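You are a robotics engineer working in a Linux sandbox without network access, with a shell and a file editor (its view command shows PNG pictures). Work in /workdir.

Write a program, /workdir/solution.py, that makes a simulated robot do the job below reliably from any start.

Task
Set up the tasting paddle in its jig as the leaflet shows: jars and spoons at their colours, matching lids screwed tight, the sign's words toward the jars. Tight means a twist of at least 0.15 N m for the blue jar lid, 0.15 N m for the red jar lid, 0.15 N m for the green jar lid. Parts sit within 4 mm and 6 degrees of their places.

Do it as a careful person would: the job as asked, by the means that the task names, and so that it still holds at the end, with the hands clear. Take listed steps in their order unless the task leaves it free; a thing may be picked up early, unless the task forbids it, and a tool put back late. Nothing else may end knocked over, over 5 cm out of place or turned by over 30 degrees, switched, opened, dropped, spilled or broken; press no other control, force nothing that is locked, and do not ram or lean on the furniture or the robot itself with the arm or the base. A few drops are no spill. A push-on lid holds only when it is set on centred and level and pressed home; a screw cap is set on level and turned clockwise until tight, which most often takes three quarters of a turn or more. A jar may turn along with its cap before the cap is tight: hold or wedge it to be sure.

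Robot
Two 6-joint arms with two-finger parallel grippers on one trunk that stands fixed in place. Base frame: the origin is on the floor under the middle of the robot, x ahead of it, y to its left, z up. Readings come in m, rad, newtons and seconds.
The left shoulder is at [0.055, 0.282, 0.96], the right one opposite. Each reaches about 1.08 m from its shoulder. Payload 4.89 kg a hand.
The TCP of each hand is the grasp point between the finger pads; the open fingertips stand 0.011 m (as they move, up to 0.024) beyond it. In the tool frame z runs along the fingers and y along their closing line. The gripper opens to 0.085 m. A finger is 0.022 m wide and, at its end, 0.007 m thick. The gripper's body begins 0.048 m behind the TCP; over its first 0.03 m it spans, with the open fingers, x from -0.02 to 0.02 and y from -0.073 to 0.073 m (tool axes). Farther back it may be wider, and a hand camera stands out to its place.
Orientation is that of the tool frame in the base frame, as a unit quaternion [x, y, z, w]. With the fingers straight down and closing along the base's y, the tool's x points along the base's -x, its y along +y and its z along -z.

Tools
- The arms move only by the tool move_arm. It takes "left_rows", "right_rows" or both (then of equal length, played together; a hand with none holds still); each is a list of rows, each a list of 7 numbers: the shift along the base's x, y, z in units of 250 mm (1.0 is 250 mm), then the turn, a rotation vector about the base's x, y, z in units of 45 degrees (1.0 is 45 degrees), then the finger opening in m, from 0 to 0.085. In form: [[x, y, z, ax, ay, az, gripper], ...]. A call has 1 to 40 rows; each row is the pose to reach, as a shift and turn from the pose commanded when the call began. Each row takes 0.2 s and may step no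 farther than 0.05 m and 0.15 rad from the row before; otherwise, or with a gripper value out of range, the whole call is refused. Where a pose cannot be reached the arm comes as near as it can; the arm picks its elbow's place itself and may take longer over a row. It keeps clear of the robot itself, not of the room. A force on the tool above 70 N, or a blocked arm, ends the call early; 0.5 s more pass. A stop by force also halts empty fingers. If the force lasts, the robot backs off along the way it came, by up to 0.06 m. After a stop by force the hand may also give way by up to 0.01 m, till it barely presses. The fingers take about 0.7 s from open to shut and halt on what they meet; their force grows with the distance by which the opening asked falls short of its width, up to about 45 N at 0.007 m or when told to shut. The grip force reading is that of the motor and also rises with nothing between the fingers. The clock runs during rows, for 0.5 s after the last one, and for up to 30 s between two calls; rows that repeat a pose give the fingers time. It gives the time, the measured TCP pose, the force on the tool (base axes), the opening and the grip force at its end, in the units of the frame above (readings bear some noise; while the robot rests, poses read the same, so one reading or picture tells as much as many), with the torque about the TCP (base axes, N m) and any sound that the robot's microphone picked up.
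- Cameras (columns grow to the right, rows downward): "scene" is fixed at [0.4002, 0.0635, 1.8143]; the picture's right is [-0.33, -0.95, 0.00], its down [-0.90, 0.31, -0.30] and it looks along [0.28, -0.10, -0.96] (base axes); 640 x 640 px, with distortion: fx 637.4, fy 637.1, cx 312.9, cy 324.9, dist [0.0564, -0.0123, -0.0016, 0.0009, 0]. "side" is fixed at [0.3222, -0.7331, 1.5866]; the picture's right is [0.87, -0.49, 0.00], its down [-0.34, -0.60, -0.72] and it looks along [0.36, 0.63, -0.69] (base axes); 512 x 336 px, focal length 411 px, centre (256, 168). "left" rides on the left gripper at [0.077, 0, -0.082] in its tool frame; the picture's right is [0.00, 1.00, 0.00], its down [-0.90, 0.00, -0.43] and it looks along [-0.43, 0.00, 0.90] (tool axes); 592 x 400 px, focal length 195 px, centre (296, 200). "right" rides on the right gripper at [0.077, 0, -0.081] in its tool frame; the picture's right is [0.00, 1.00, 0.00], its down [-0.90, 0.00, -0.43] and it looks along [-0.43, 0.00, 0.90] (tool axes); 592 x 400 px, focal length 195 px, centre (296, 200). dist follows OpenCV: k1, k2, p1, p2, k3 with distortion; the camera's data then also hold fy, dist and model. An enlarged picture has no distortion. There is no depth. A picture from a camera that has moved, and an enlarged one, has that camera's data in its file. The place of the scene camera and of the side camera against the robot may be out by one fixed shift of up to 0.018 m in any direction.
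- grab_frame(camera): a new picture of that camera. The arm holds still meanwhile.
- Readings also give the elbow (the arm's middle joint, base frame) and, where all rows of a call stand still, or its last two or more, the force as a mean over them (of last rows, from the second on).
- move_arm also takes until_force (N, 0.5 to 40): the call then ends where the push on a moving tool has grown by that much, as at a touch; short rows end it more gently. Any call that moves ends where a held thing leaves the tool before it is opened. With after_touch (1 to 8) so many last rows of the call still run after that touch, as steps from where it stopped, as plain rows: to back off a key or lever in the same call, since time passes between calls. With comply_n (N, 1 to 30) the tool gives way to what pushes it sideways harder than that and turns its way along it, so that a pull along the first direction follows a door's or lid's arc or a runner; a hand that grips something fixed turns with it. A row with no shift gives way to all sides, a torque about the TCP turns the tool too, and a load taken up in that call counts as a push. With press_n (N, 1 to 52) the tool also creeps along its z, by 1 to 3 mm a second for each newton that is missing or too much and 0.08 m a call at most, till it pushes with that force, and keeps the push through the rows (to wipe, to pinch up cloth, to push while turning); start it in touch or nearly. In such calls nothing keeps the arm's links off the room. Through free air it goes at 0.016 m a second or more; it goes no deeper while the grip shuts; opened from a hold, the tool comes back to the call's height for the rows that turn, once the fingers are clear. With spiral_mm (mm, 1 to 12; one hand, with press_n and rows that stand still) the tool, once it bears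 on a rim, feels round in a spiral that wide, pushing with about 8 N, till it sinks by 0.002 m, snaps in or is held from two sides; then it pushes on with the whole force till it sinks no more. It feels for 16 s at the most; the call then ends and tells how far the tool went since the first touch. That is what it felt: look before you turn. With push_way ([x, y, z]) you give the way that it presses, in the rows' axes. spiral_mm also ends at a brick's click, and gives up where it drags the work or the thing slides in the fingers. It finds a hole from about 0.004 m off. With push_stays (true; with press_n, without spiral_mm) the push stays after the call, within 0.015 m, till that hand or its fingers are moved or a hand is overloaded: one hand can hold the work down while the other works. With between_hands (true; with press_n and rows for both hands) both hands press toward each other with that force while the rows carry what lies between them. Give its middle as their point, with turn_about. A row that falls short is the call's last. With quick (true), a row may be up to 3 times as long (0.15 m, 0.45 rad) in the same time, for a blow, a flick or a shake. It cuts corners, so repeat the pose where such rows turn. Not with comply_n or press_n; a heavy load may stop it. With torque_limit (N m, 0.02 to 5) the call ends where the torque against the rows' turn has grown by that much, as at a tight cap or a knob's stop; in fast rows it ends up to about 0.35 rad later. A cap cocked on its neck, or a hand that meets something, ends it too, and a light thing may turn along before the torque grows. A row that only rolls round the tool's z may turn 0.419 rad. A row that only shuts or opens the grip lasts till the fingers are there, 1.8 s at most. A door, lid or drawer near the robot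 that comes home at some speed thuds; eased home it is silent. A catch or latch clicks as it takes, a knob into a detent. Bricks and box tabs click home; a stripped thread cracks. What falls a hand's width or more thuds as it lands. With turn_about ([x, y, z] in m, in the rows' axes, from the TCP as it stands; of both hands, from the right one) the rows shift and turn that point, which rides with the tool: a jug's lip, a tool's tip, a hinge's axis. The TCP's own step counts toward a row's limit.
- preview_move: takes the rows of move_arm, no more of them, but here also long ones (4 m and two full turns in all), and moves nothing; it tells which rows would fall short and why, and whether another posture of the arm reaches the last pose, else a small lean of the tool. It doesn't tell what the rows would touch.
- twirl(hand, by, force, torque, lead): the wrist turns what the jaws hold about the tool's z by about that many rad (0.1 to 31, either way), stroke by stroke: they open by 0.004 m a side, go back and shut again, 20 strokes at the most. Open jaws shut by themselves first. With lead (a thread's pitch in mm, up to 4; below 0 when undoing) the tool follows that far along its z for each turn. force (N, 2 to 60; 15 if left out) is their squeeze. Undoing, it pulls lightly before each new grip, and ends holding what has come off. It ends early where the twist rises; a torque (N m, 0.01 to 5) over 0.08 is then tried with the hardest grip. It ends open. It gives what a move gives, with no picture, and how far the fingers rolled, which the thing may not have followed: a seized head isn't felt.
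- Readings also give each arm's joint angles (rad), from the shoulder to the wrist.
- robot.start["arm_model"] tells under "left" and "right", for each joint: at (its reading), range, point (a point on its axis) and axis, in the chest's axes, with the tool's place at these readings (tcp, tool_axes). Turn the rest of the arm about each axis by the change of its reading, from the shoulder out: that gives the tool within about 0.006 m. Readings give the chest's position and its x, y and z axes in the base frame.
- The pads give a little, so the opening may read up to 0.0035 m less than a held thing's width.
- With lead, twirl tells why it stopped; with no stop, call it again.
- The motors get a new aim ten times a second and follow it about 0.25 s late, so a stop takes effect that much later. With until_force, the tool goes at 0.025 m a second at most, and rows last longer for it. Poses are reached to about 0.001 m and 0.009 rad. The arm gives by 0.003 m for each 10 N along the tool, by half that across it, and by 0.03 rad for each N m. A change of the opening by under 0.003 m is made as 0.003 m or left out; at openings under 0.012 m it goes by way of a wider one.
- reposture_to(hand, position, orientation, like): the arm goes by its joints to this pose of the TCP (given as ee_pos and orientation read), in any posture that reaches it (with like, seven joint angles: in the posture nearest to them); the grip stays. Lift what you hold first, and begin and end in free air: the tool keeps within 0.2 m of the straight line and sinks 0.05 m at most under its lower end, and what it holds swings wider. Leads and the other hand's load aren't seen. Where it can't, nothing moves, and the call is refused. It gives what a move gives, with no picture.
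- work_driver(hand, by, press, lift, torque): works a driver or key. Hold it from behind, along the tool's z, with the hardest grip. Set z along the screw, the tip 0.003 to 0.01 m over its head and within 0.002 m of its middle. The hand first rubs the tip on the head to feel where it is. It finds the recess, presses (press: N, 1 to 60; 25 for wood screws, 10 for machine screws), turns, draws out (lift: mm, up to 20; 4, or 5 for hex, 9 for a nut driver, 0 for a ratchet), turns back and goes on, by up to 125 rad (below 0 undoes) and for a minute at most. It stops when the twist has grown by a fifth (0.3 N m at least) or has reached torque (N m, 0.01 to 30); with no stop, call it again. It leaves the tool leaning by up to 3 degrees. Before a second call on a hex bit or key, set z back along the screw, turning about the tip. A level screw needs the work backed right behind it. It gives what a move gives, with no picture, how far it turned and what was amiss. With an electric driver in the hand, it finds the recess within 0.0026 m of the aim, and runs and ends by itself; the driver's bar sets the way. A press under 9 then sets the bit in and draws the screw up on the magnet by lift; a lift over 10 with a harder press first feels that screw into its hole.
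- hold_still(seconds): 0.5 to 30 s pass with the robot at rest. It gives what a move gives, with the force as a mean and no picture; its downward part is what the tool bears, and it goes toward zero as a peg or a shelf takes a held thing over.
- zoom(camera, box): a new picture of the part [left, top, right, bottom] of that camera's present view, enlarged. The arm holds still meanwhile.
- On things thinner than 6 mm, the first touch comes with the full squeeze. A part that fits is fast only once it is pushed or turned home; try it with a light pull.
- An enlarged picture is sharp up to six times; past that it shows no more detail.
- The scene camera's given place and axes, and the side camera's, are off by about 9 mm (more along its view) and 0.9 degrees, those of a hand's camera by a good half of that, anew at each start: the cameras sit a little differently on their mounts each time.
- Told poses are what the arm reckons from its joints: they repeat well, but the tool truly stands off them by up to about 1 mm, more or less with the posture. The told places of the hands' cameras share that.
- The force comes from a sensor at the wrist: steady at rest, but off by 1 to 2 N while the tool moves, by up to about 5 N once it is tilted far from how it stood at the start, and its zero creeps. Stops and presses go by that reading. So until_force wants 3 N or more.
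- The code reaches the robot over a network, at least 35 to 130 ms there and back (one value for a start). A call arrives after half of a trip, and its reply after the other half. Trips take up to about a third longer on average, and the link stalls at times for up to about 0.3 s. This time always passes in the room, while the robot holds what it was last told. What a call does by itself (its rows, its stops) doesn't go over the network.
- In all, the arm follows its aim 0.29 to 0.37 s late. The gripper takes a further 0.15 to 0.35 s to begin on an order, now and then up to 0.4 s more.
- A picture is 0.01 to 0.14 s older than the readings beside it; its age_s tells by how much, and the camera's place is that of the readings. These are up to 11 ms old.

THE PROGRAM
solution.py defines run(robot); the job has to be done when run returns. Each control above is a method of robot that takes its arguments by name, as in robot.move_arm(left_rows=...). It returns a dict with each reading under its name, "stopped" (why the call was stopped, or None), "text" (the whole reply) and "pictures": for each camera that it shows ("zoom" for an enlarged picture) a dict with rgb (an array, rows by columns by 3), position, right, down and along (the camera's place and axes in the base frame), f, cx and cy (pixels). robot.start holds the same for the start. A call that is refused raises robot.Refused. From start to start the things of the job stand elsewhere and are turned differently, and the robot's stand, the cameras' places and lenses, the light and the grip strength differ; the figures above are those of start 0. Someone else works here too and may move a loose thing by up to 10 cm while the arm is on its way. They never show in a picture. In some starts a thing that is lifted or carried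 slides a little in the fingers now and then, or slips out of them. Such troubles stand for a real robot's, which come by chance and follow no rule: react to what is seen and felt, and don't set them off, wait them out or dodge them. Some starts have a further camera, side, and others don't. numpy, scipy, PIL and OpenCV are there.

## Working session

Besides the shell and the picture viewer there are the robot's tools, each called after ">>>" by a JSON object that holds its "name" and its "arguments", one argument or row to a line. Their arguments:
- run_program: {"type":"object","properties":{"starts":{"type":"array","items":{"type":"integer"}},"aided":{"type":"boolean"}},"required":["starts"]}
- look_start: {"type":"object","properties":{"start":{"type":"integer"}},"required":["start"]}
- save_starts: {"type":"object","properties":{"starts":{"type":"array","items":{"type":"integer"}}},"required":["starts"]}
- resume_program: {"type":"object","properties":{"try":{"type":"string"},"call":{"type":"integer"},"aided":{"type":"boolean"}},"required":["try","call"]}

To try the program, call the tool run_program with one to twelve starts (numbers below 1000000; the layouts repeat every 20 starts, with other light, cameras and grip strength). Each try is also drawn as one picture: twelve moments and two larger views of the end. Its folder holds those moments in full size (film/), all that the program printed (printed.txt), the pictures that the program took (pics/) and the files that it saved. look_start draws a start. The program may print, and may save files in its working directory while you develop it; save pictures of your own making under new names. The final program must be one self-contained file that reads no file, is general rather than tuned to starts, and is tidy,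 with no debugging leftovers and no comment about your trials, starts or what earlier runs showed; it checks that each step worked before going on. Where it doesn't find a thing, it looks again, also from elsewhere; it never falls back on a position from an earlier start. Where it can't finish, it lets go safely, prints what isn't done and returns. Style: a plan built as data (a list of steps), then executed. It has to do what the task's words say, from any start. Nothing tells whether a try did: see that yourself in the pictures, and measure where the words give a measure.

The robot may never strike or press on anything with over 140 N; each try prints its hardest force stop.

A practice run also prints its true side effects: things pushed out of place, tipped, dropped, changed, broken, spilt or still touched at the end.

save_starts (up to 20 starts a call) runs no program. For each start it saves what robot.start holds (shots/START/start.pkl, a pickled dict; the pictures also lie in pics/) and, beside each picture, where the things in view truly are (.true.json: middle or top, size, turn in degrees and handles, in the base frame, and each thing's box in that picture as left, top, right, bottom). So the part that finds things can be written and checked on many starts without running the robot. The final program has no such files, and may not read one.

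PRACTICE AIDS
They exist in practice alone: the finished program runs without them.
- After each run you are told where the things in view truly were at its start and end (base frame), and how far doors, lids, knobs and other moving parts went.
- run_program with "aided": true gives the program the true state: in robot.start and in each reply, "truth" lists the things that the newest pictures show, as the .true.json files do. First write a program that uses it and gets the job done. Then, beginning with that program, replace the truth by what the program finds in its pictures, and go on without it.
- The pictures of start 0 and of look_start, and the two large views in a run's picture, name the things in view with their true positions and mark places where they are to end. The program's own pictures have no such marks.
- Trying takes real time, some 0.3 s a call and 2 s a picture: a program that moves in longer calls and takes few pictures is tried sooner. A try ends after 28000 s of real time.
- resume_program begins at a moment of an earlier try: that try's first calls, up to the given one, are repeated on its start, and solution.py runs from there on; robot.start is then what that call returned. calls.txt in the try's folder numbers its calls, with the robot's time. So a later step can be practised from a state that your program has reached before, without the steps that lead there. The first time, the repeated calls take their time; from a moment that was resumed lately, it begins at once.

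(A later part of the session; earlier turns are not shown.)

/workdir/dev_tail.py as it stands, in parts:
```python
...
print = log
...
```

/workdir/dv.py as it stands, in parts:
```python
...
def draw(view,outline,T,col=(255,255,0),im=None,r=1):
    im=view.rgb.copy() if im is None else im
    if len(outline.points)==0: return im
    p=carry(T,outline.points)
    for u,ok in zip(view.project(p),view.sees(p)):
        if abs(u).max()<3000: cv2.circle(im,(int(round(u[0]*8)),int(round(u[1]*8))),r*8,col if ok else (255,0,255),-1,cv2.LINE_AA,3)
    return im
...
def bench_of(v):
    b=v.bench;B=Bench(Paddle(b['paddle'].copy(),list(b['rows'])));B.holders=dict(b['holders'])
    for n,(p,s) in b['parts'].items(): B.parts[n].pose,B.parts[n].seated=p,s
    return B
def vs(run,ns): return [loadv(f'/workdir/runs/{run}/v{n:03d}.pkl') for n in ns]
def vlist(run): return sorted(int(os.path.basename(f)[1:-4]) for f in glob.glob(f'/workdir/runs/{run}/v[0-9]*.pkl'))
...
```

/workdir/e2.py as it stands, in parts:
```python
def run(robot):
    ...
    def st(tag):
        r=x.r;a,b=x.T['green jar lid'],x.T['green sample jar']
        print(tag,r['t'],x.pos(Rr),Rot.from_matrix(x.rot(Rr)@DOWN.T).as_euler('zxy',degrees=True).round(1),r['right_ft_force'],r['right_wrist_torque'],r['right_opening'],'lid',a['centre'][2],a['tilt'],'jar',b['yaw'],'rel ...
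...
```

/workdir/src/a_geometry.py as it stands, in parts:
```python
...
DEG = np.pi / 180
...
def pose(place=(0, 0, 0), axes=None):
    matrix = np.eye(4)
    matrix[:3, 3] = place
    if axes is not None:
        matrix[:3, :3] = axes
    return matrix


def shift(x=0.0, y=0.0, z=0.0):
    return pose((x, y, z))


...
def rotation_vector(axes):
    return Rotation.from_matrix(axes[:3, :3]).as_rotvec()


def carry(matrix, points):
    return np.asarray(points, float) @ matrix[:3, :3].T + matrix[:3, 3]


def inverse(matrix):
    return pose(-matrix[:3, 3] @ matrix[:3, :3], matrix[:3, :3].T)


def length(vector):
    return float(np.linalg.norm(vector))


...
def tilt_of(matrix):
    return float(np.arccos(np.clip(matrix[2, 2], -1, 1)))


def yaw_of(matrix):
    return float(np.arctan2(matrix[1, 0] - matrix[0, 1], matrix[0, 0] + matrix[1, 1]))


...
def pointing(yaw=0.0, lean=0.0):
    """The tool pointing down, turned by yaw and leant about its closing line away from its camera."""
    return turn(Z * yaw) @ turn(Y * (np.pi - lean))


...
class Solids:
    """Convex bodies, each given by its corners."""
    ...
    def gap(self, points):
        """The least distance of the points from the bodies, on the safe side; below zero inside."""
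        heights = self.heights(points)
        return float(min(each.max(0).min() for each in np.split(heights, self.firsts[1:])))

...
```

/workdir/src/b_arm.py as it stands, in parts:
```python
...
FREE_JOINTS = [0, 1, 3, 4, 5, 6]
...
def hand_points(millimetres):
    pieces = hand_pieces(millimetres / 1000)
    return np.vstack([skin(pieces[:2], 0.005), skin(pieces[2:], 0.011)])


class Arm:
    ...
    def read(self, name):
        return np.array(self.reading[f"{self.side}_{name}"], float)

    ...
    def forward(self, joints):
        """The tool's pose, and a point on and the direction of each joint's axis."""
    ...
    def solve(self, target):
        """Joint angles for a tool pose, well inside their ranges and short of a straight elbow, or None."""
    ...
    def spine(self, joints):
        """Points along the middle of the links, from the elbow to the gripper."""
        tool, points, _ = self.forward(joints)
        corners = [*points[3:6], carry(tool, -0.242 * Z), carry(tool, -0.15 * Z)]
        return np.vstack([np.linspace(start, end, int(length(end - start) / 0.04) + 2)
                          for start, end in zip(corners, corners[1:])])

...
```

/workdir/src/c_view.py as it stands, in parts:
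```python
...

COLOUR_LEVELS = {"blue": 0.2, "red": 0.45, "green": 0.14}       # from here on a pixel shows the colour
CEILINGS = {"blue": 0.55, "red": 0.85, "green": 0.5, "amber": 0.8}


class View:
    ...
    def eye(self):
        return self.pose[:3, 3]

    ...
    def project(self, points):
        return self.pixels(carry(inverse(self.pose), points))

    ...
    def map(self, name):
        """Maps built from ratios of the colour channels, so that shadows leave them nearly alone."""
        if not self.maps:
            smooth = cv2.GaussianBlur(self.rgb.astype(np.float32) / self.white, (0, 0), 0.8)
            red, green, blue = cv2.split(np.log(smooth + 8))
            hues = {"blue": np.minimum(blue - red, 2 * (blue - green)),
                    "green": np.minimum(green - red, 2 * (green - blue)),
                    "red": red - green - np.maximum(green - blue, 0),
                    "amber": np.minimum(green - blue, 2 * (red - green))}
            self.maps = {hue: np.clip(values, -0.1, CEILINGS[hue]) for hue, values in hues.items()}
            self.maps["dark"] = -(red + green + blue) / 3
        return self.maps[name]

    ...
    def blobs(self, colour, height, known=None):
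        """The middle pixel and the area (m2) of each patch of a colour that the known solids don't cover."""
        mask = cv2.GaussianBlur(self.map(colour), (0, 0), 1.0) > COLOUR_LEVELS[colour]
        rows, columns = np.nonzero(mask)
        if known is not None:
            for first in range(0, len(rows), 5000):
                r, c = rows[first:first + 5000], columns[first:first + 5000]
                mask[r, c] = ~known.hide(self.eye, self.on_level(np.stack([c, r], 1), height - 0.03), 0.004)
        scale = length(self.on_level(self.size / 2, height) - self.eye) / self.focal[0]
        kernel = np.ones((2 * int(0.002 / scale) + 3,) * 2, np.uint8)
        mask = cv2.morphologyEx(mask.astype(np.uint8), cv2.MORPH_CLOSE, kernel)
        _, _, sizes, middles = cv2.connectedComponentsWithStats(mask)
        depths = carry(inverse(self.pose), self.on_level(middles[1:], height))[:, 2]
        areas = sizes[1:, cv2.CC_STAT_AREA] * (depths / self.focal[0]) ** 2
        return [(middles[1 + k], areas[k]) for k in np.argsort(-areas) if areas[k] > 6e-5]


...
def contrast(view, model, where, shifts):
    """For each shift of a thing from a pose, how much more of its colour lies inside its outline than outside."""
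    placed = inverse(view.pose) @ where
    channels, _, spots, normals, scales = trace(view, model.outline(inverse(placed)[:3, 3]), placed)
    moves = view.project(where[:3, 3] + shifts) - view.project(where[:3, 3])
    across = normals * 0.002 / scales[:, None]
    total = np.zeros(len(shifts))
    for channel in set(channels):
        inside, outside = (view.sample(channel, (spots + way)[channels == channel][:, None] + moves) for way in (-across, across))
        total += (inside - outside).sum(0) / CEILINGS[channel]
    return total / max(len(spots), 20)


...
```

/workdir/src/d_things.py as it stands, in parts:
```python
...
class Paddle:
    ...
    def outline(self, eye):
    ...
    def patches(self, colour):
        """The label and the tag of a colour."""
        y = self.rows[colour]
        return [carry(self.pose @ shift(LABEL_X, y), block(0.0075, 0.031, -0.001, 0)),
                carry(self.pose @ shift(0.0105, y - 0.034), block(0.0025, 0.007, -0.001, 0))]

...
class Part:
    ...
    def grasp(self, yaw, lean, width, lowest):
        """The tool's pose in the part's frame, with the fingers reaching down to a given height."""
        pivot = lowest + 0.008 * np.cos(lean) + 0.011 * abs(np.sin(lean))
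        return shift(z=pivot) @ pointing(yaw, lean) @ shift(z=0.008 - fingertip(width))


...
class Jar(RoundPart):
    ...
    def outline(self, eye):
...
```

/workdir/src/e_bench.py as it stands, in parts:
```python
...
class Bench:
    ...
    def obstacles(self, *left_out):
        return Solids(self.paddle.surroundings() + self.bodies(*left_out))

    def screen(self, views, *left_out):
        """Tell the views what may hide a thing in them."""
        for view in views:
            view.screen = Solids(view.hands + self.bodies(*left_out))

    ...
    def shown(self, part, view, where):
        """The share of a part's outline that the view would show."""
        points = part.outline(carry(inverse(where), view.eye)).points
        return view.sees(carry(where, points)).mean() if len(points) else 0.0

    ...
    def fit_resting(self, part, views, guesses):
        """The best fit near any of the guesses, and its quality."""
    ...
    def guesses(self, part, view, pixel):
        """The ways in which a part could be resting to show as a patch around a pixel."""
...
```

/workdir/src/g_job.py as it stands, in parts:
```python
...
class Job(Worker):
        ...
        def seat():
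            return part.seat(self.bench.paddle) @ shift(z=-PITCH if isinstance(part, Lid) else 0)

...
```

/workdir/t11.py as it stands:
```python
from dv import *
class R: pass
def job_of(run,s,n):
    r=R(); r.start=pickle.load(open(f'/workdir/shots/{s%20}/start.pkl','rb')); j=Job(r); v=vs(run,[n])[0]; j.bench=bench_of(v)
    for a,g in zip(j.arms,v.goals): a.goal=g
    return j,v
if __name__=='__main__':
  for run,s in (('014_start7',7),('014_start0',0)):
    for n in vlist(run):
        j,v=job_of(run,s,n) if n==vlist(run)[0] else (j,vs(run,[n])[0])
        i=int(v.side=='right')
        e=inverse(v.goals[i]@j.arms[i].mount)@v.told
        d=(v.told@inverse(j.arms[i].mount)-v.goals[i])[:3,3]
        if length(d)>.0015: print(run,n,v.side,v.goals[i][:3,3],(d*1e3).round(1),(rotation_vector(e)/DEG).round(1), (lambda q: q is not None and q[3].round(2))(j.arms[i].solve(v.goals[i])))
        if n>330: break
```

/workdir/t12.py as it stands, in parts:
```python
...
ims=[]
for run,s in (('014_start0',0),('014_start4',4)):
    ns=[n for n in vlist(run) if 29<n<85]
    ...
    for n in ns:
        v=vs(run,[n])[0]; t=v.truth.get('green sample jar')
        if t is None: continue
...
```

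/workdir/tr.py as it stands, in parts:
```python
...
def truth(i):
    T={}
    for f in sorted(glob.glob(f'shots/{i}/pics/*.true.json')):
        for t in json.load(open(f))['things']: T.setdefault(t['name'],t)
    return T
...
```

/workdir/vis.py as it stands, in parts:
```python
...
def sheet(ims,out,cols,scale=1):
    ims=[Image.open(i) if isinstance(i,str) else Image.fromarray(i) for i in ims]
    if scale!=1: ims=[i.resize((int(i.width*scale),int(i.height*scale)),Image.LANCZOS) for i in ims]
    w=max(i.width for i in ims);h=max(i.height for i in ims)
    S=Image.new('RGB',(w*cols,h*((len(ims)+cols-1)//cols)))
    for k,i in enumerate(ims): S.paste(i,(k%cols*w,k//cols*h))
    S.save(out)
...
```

View /workdir/tmp/a.png

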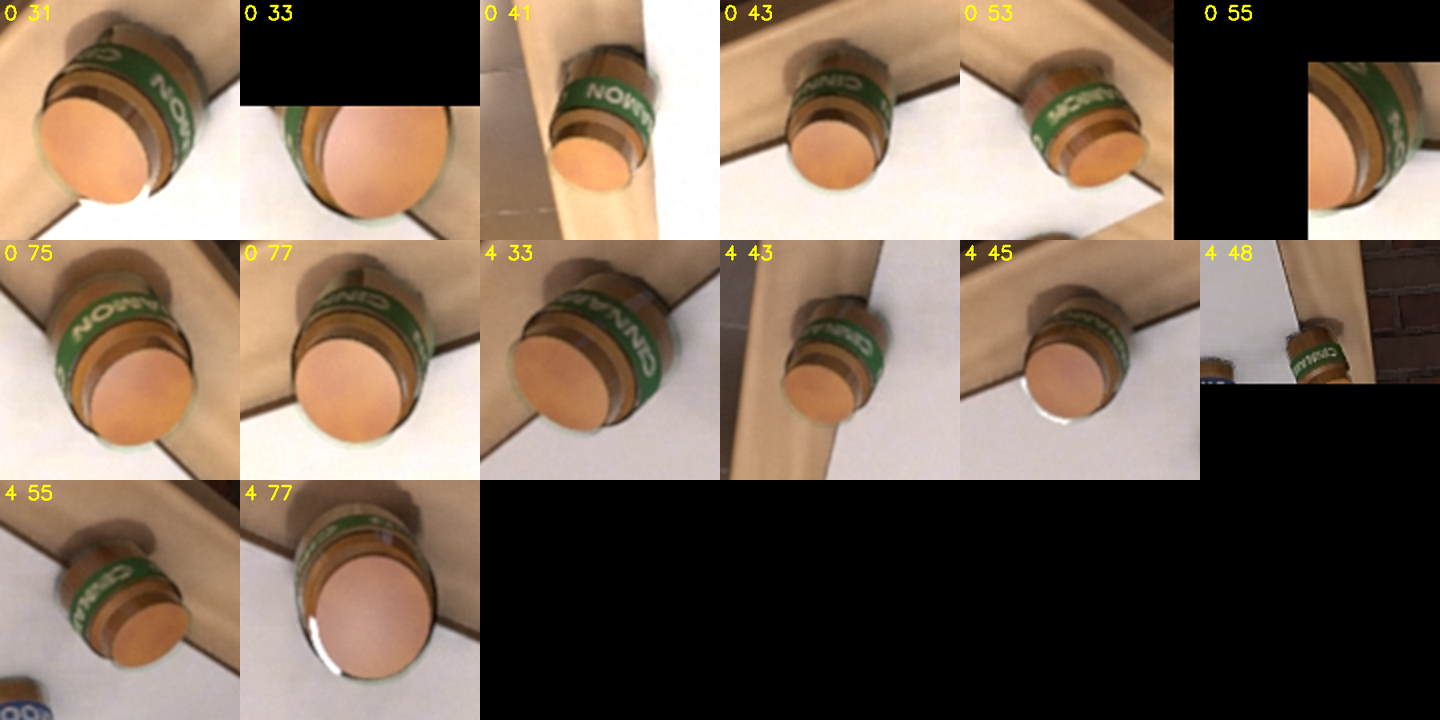

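```bash
cd /workdir && cat > t13.py <<'EOF'
from t11 import *
ims=[]
for run,s,ns in (('014_start0',0,(41,43)),('014_start0',0,(75,77)),('014_start4',4,(43,45))):
    V=vs(run,ns); B=bench_of(V[1]); part=B.parts['green jar']; c=np.array(V[1].truth['green sample jar']['centre'])
    B.screen(V,part)
    for v in V:
        bl=v.blobs('green',B.paddle.pose[2,3],Solids(B.paddle.patches('green')))
        print(run,v.n,[(p.round(),round(a*1e6)) for p,a in bl],v.project(c).round())
        for p,a in bl:
            if length(p-v.project(c))<50:
                g=list(B.guesses(part,v,p))
                w,q=B.fit_resting(part,V,g); print('   ',len(g),((w[:3,3]-c)*1e3).round(1),round(tilt_of(w)/DEG,1),round(q,2),[round(B.shown(part,e,w),2) for e in V])
    for v in V:
        im=draw(v,part.outline(carry(inverse(w),v.eye)),w,r=0); x,y=v.project(c).astype(int)
        for a in (im,np.dstack([np.clip((v.map('green')+.1)*400,0,255).astype(np.uint8)]*3),np.dstack([np.clip((v.map('amber')+.1)*280,0,255).astype(np.uint8)]*3)):
            ims.append(cv2.resize(cv2.copyMakeBorder(a,60,60,60,60,0)[y:y+120,x:x+120],None,fx=2,fy=2,interpolation=cv2.INTER_CUBIC))
sheet(ims,'tmp/a.png',6,1)
EOF
python t13.py
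```

```text
014_start0 41 [(array([402., 382.]), 814), (array([299., 199.]), 255)] [293. 209.]
    34 [ 0.3 -2.   1.5] 14.8 0.43 [np.float64(1.0), np.float64(1.0)]
014_start0 43 [(array([ 54., 350.]), 995)] [277. 199.]
014_start0 75 [(array([359., 103.]), 63)] [384. 110.]
    34 [-0.   0.2  1.4] 13.8 0.49 [np.float64(1.0), np.float64(1.0)]
014_start0 77 [(array([154., 396.]), 153)] [223. 100.]
014_start4 43 [(array([299., 244.]), 292), (array([587., 393.]), 201)] [290. 253.]
    34 [-3.2 -0.4  1.8] 17.1 0.55 [np.float64(1.0), np.float64(1.0)]
014_start4 45 [(array([ 17., 376.]), 1225)] [234. 224.]
```

View /workdir/tmp/a.png

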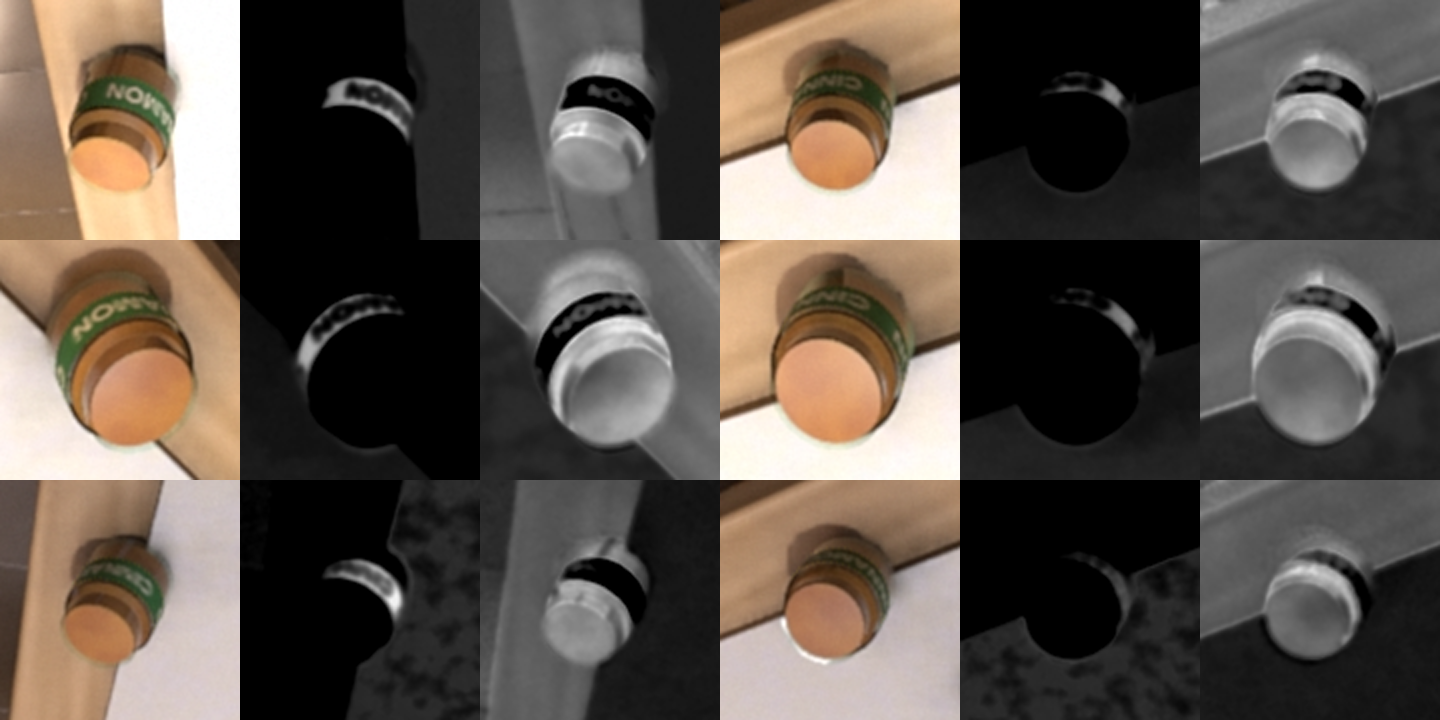

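```bash
cd /workdir && python - <<'EOF'
p='/workdir/src/c_view.py'; s=open(p).read()
s=s.replace('''COLOUR_LEVELS = {"blue": 0.2, "red": 0.45, "green": 0.14}       # from here on a pixel shows the colour
CEILINGS = {"blue": 0.55, "red": 0.85, "green": 0.5, "amber": 0.8}
''','''COLOUR_LEVELS = {"blue": 0.17, "red": 0.45, "green": 0.09}      # from here on a pixel shows the colour
RANGES = {"blue": (-0.2, 0.55), "red": (-0.1, 0.85), "green": (-0.35, 0.5), "amber": (-0.1, 0.8)}
''')
s=s.replace("np.clip(values, -0.1, CEILINGS[hue])","np.clip(values, *RANGES[hue])").replace("/ CEILINGS[channel]","/ RANGES[channel][1]")
open(p,'w').write(s)
EOF
cat > t14.py <<'EOF'
# fit quality of every part in view over saved pairs
from t11 import *
import collections
TN = {'jar': '%s sample jar', 'lid': '%s jar lid', 'spoon': '%s tasting spoon'}
def tname(p): return 'tasting sign' if p.name == 'sign' else TN[p.name.split()[1]] % p.colour
def pairs(run,top=10**9):
    ns=[n for n in vlist(run) if n<top]
    for a,b in zip(ns,ns[1:]):
        if b-a==2:
            V=vs(run,(a,b))
            if V[0].side==V[1].side and V[1].bench and not any(V[1].loads): yield V
if __name__=='__main__':
  res=collections.defaultdict(list)
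  for run in sys.argv[1:]:
    last=0
    for V in pairs(run,135):
        if V[0].n<30 or V[0].n<=last: continue
        last=V[1].n
        B=bench_of(V[1])
        for part in B.parts.values():
            t=V[1].truth.get(tname(part))
            if t is None or part.seated: continue
            c=np.array(t['centre'])
            if length(c-part.seat(B.paddle)[:3,3])<.02: continue
            B.screen(V,part)
            if min(B.shown(part,v,pose(c)) for v in V)<.7: continue
            part.pose=pose(c+[.003,-.003,0])
            g=[part.pose]+([] if part.holder is not None else [pose(part.pose[:3,3],r[:3,:3]) for r in part.rests[1:]])
            w,q=B.fit_resting(part,V,g); e=length(w[:3,3]-c)*1e3; dt=abs(tilt_of(w)/DEG-t['tilt'])
            res[part.name].append((q,e,dt))
            if q<.62 or e>5 or dt>7: print(run,V[0].n,part.name,round(q,2),round(e,1),round(tilt_of(w)/DEG),t['tilt'])
  for k,v in sorted(res.items()):
    v=np.array(v); print(k,len(v),'q min/med',v[:,0].min().round(2),np.median(v[:,0]).round(2),'e med/max',np.median(v[:,1]).round(1),v[:,1].max().round(1),'tilt',np.median(v[:,2]).round(1),v[:,2].max().round(1))
EOF
python t13.py; (python t14.py 014_start0 014_start7 014_start9 > tmp/o1.txt & python t14.py 014_start4 014_start2 014_start13 > tmp/o2.txt; wait); cat tmp/o1.txt tmp/o2.txt
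```

```text
014_start0 41 [(array([402., 382.]), 915), (array([298., 199.]), 378)] [293. 209.]
    34 [-0.4 -0.3  1.8] 12.9 0.59 [np.float64(1.0), np.float64(1.0)]
014_start0 43 [(array([ 54., 350.]), 1091), (array([ 82., 397.]), 80)] [277. 199.]
014_start0 75 [(array([360., 102.]), 85)] [384. 110.]
    34 [-0.7 -0.1  1.3] 10.8 0.62 [np.float64(1.0), np.float64(1.0)]
014_start0 77 [(array([154., 395.]), 216)] [223. 100.]
014_start4 43 [(array([299., 244.]), 341), (array([586., 393.]), 232)] [290. 253.]
    34 [-2.1 -0.1  2.1] 19.5 0.64 [np.float64(1.0), np.float64(1.0)]
014_start4 45 [(array([ 17., 376.]), 1329)] [234. 224.]
014_start0 41 green lid 0.56 11.6 5 0
014_start0 41 green jar 0.6 1.9 11 13
014_start7 34 green spoon 0.57 5.1 2 2
blue jar 9 q min/med 0.65 0.79 e med/max 2.2 3.5 tilt 1.3 3.3
blue lid 5 q min/med 0.72 0.85 e med/max 2.1 2.7 tilt 1.9 4.1
blue spoon 5 q min/med 0.63 0.81 e med/max 3.2 4.5 tilt 1.8 1.9
green jar 4 q min/med 0.6 0.73 e med/max 1.7 2.1 tilt 1.3 2.1
green lid 8 q min/med 0.56 0.81 e med/max 2.6 11.6 tilt 3.0 5.4
green spoon 6 q min/med 0.57 0.87 e med/max 2.0 5.1 tilt 0.3 1.3
red jar 8 q min/med 0.73 0.82 e med/max 1.4 2.2 tilt 2.0 3.7
red lid 6 q min/med 0.9 0.94 e med/max 2.1 2.9 tilt 1.3 2.7
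red spoon 6 q min/med 0.94 0.96 e med/max 1.8 3.3 tilt 0.3 0.6
sign 5 q min/med 0.84 1.0 e med/max 2.5 2.7 tilt 0.2 0.8
014_start4 48 red lid 0.64 2.9 7 0
014_start2 34 blue spoon 0.61 4.2 1 2
014_start2 39 red jar 0.69 7.2 9 0
blue jar 14 q min/med 0.69 0.86 e med/max 1.9 2.6 tilt 1.1 2.9
blue lid 4 q min/med 0.78 0.84 e med/max 3.3 3.7 tilt 2.7 3.6
blue spoon 5 q min/med 0.61 0.84 e med/max 2.8 4.2 tilt 1.5 1.5
green jar 2 q min/med 0.64 0.7 e med/max 2.8 2.9 tilt 0.9 1.3
green lid 6 q min/med 0.69 0.77 e med/max 2.1 3.1 tilt 2.6 4.0
green spoon 5 q min/med 0.79 0.9 e med/max 2.3 2.8 tilt 1.2 1.4
red jar 12 q min/med 0.69 0.84 e med/max 2.6 7.2 tilt 2.8 8.7
red lid 7 q min/med 0.64 0.91 e med/max 2.5 3.0 tilt 1.6 7.1
red spoon 6 q min/med 0.76 0.91 e med/max 2.5 3.0 tilt 0.5 1.6
sign 3 q min/med 0.75 0.93 e med/max 2.6 3.9 tilt 0.3 0.3
```

```bash
cd /workdir && sed -i 's/if areas\[k\] > 6e-5/if areas[k] > 4e-5/' src/c_view.py && cat > t15.py <<'EOF'
# scores of wrong hypotheses on every blob
from t14 import *
res=collections.defaultdict(list)
for run in sys.argv[1:]:
    last=0
    for V in pairs(run,84):
        if V[0].n<30 or V[0].n<=last: continue
        last=V[1].n
        B=bench_of(V[1])
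        for p in B.parts.values(): p.pose=None
        B.holders={}
        for col in COLOUR_LEVELS:
            v=V[0]
            for px,a in v.blobs(col,B.paddle.pose[2,3],Solids(B.paddle.patches(col)))[:4]:
                for part in B.parts.values():
                    if part.colour!=col: continue
                    B.screen(V,part); g=list(B.guesses(part,v,px))
                    if not g: continue
                    w,q=B.fit_resting(part,V,g)
                    if min(B.shown(part,e,w) for e in V)<=.5: continue
                    t=V[1].truth.get(tname(part)); ok=t is not None and length(w[:3,3]-t['centre'])<.015
                    if not ok:
                        near=min(V[1].truth.values(),key=lambda t:length(w[:3,3]-t['centre']))['name']
                        res[part.name].append(q)
                        if q>.42: print(run,V[0].n,part.name,round(q,2),w[:3,3].round(3),round(tilt_of(w)/DEG),near,flush=True)
for k,v in sorted(res.items()): print(k,len(v),np.max(v).round(2),np.median(v).round(2))
EOF
(python t15.py 014_start0 014_start7 > tmp/o1.txt & python t15.py 014_start4 014_start2 014_start13 > tmp/o2.txt; wait); cat tmp/o1.txt tmp/o2.txt
```

```text
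014_start0 46 red jar 0.47 [ 0.665 -0.386  0.757] 2 red jar lid
014_start7 59 blue lid 0.55 [0.845 0.105 0.785] 3 blue sample jar
blue jar 8 0.3 0.24
blue lid 10 0.55 0.27
blue spoon 10 0.27 0.24
green jar 12 0.38 0.25
green lid 7 0.25 0.17
green spoon 9 0.33 0.16
red jar 13 0.47 0.29
red lid 13 0.31 0.21
red spoon 14 0.26 0.16
sign 18 0.22 0.13
014_start2 68 blue lid 0.55 [0.795 0.204 0.784] 2 blue sample jar
blue jar 11 0.3 0.25
blue lid 13 0.55 0.25
blue spoon 14 0.41 0.13
green jar 14 0.39 0.28
green lid 7 0.35 0.18
green spoon 10 0.26 0.16
red jar 20 0.35 0.29
red lid 15 0.36 0.21
red spoon 19 0.29 0.17
sign 19 0.31 0.14
```

```bash
cd /workdir && cat > t16.py <<'EOF'
from t11 import *
j,v=job_of('014_start7',7,242); j.bench.parts['green lid'].seated=True
B=j.bench
for name in ('blue spoon','green spoon','sign'):
    part=B.parts[name]; seat=part.seat(B.paddle); obs=B.obstacles(part); print(name,part.pose[:3,3],seat[:3,3])
    for arm in j.arms:
        for lean in (0,20,-20,30,-30,40,-40,50,-50):
            for yaw in (90,-90):
                g=part.grasp(yaw*DEG,lean*DEG,part.width,part.lowest); out=[]
                for T in (part.pose,seat):
                    tool=T@g; pts=hand_points(16); q=arm.solve(tool); q2=arm.solve(shift(z=.05)@tool); q3=arm.solve(shift(z=.03)@tool)
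                    out.append((round(obs.gap(carry(tool,pts))*1e3,1), None if q is None else q[3].round(2), None if q3 is None else q3[3].round(2), None if q2 is None else q2[3].round(2)))
                if out[0][1] is not None and out[1][1] is not None: print('  ',arm.side,lean,yaw,str(out).replace('np.float64',''))
EOF
python t16.py
```

```text
blue spoon [ 0.9134 -0.2959  0.797 ] [0.8778 0.0696 0.8077]
green spoon [ 0.911  -0.2345  0.7966] [ 0.8773 -0.0864  0.8077]
sign [0.9337 0.2865 0.8023] [0.9076 0.0255 0.8107]
   left 20 -90 [(41.9, (0.72), (0.68), (0.65)), (24.2, (0.4), None, None)]
   left -20 90 [(41.9, (0.72), (0.68), (0.65)), (24.6, (0.4), None, None)]
   left 30 -90 [(39.7, (0.74), (0.7), (0.68)), (24.7, (0.56), (0.52), (0.49))]
   left -30 90 [(39.7, (0.74), (0.7), (0.68)), (24.1, (0.56), (0.52), (0.49))]
   left 40 -90 [(36.8, (0.74), (0.71), (0.69)), (25.0, (0.67), (0.64), (0.62))]
   left -40 90 [(36.8, (0.74), (0.71), (0.69)), (23.6, (0.67), (0.64), (0.62))]
   left 50 -90 [(33.4, (0.72), (0.7), (0.68)), (24.3, (0.74), (0.72), (0.71))]
   left -50 90 [(33.4, (0.72), (0.7), (0.68)), (23.1, (0.74), (0.72), (0.71))]
```

```bash
cd /workdir && cat > t16.py <<'EOF'
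from t11 import *
j,v=job_of('014_start7',7,242); j.bench.parts['green lid'].seated=True
B=j.bench
arm=j.arms[1]
def raw(arm,target):
        joints = arm.model["at"].copy()
        joints[6] = joints[0] + yaw_of(target @ inverse(pointing()))
        for _ in range(60):
            tool, points, axes = arm.forward(joints)
            miss = np.r_[target[:3, 3] - tool[:3, 3], rotation_vector(target @ inverse(tool))]
            if length(miss) < 5e-4: return _,joints.round(2)
            jacobian = np.vstack([np.cross(axes, tool[:3, 3] - points).T, axes.T])[:, FREE_JOINTS]
            step = np.linalg.solve(jacobian.T @ jacobian + 1e-4 * np.eye(6), jacobian.T @ miss)
            joints[FREE_JOINTS] += step * min(1.0, 0.6 / np.abs(step).max())
            joints[3] = max(joints[3], 0.15)
        return 'short',round(length(miss[:3])*1e3)
print(arm.model['range'],arm.model['at'])
for name in ('blue spoon','green spoon'):
    part=B.parts[name]; seat=part.seat(B.paddle); obs=B.obstacles(part); print(name,part.pose[:3,3],seat[:3,3])
    for lean in (0,10,20,30,40,50):
            for yaw in (90,):
                g=part.grasp(yaw*DEG,lean*DEG,part.width,part.lowest); out=[]
                for T in (part.pose,seat):
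                    tool=T@g; out.append(raw(arm,tool))
                print('  ',arm.side,lean,yaw,out)
EOF
python t16.py
```

```text
[[-2.9671  2.9671]
 [-1.6581  1.9548]
 [ 0.      0.    ]
 [ 0.0349  2.8623]
 [-1.1519  4.7648]
 [-2.9671  2.9671]
 [-3.0543  3.0543]] [0.396  0.2545 0.     1.4849 1.7392 1.5717 0.3944]
blue spoon [ 0.9134 -0.2959  0.797 ] [0.8778 0.0696 0.8077]
   right 0 90 [(6, array([-0.01,  1.  ,  0.  ,  0.87,  1.94,  1.57,  4.65])), ('short', 76)]
   right 10 90 [(6, array([-0.07,  0.99,  0.  ,  0.89,  1.93,  1.39,  4.59])), ('short', 36)]
   right 20 90 [(6, array([-0.12,  1.  ,  0.  ,  0.89,  1.9 ,  1.22,  4.53])), (8, array([ 0.31,  1.3 ,  0.  ,  0.29,  1.7 ,  1.24, -1.24]))]
   right 30 90 [(6, array([-0.17,  1.02,  0.  ,  0.88,  1.84,  1.05,  4.46])), (8, array([ 0.26,  1.21,  0.  ,  0.52,  1.89,  1.07, -1.26]))]
   right 40 90 [(6, array([-0.21,  1.05,  0.  ,  0.86,  1.76,  0.89,  4.37])), (8, array([ 0.22,  1.18,  0.  ,  0.66,  2.03,  0.89, -1.28]))]
   right 50 90 [(6, array([-0.24,  1.1 ,  0.  ,  0.82,  1.64,  0.73,  4.26])), (8, array([ 0.19,  1.18,  0.  ,  0.75,  2.16,  0.72, -1.28]))]
green spoon [ 0.911  -0.2345  0.7966] [ 0.8773 -0.0864  0.8077]
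   right 0 90 [(6, array([0.05, 1.06, 0.  , 0.75, 1.84, 1.55, 4.69])), (7, array([ 0.23,  1.13,  0.  ,  0.58,  1.7 ,  1.57, -1.33]))]
   right 10 90 [(6, array([-0.  ,  1.04,  0.  ,  0.78,  1.84,  1.37,  4.64])), (7, array([ 0.18,  1.07,  0.  ,  0.71,  1.81,  1.4 , -1.38]))]
   right 20 90 [(6, array([-0.05,  1.04,  0.  ,  0.8 ,  1.83,  1.2 ,  4.58])), (7, array([ 0.13,  1.03,  0.  ,  0.81,  1.89,  1.23, -1.43]))]
   right 30 90 [(6, array([-0.1 ,  1.06,  0.  ,  0.81,  1.79,  1.03,  4.51])), (8, array([ 0.09,  1.02,  0.  ,  0.89,  1.96,  1.05, -1.47]))]
   right 40 90 [(6, array([-0.14,  1.08,  0.  ,  0.8 ,  1.73,  0.86,  4.43])), (8, array([ 0.04,  1.02,  0.  ,  0.95,  2.  ,  0.87, -1.51]))]
   right 50 90 [(6, array([-0.18,  1.12,  0.  ,  0.78,  1.63,  0.71,  4.32])), (8, array([ 0.  ,  1.04,  0.  ,  0.99,  2.03,  0.7 , -1.56]))]
```

```bash
cd /workdir && sed -i 's/joints\[6\] = joints\[0\] + yaw_of/joints[6] = joints[0] - yaw_of/' src/b_arm.py && cat > t17.py <<'EOF'
from t11 import *
j,v=job_of('014_start4',4,214); L,R=j.arms
def dist(gl,gr):
    a=np.vstack([L.spine(L.solve(gl)),carry(gl,L.points()[::20])]); b=np.vstack([R.spine(R.solve(gr)),carry(gr,R.points()[::20])])
    d=np.linalg.norm(a[:,None]-b,axis=2); i,k=np.unravel_index(d.argmin(),d.shape); return d.min().round(3),i,k,a[i],b[k]
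g=v.goals; up=shift(z=.1)
print('ok',dist(*g)); print('blocked',dist(shift(z=-.01)@g[0],g[1])); print('ok up',dist(up@shift(z=-.03)@g[0],up@g[1]))
print('stop at',dist(up@shift(y=.078)@g[0],shift(0,.1217-.0765,.097)@g[1]), len(L.spine(L.solve(g[0]))))
for run,s,ns in (('014_start13',13,(456,390,295,318)),('014_start7',7,(51,75,99,122,177,217,256,280)),('014_start0',0,(97,120,601,625,769,790))):
    for n in ns:
        j,v=job_of(run,s,n); L,R=j.arms; print(run,n,dist(*v.goals)[:3])
EOF
python t17.py
```

```text
ok (np.float64(0.128), np.int64(15), np.int64(28), array([0.5985, 0.1059, 1.074 ]), array([0.4859, 0.1289, 1.0187]))
blocked (np.float64(0.124), np.int64(15), np.int64(28), array([0.5985, 0.1059, 1.064 ]), array([0.4859, 0.1289, 1.0187]))
ok up (np.float64(0.118), np.int64(15), np.int64(28), array([0.5985, 0.1059, 1.144 ]), array([0.4859, 0.1289, 1.1187]))
stop at (np.float64(0.124), np.int64(15), np.int64(28), array([0.5955, 0.1733, 1.1739]), array([0.4859, 0.1741, 1.1157])) 24
014_start13 456 (np.float64(0.142), np.int64(66), np.int64(24))Traceback (most recent call last):
  File "/workdir/t17.py", line 11, in <module>
    j,v=job_of(run,s,n); L,R=j.arms; print(run,n,dist(*v.goals)[:3])
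                                                 ~~~~^^^^^^^^^^
  File "/workdir/t17.py", line 4, in dist
    a=np.vstack([L.spine(L.solve(gl)),carry(gl,L.points()[::20])]); b=np.vstack([R.spine(R.solve(gr)),carry(gr,R.points()[::20])])
                 ~~~~~~~^^^^^^^^^^^^^
  File "<string>", line 222, in spine
  File "<string>", line 195, in forward
TypeError: unsupported operand type(s) for -: 'NoneType' and 'float'
```

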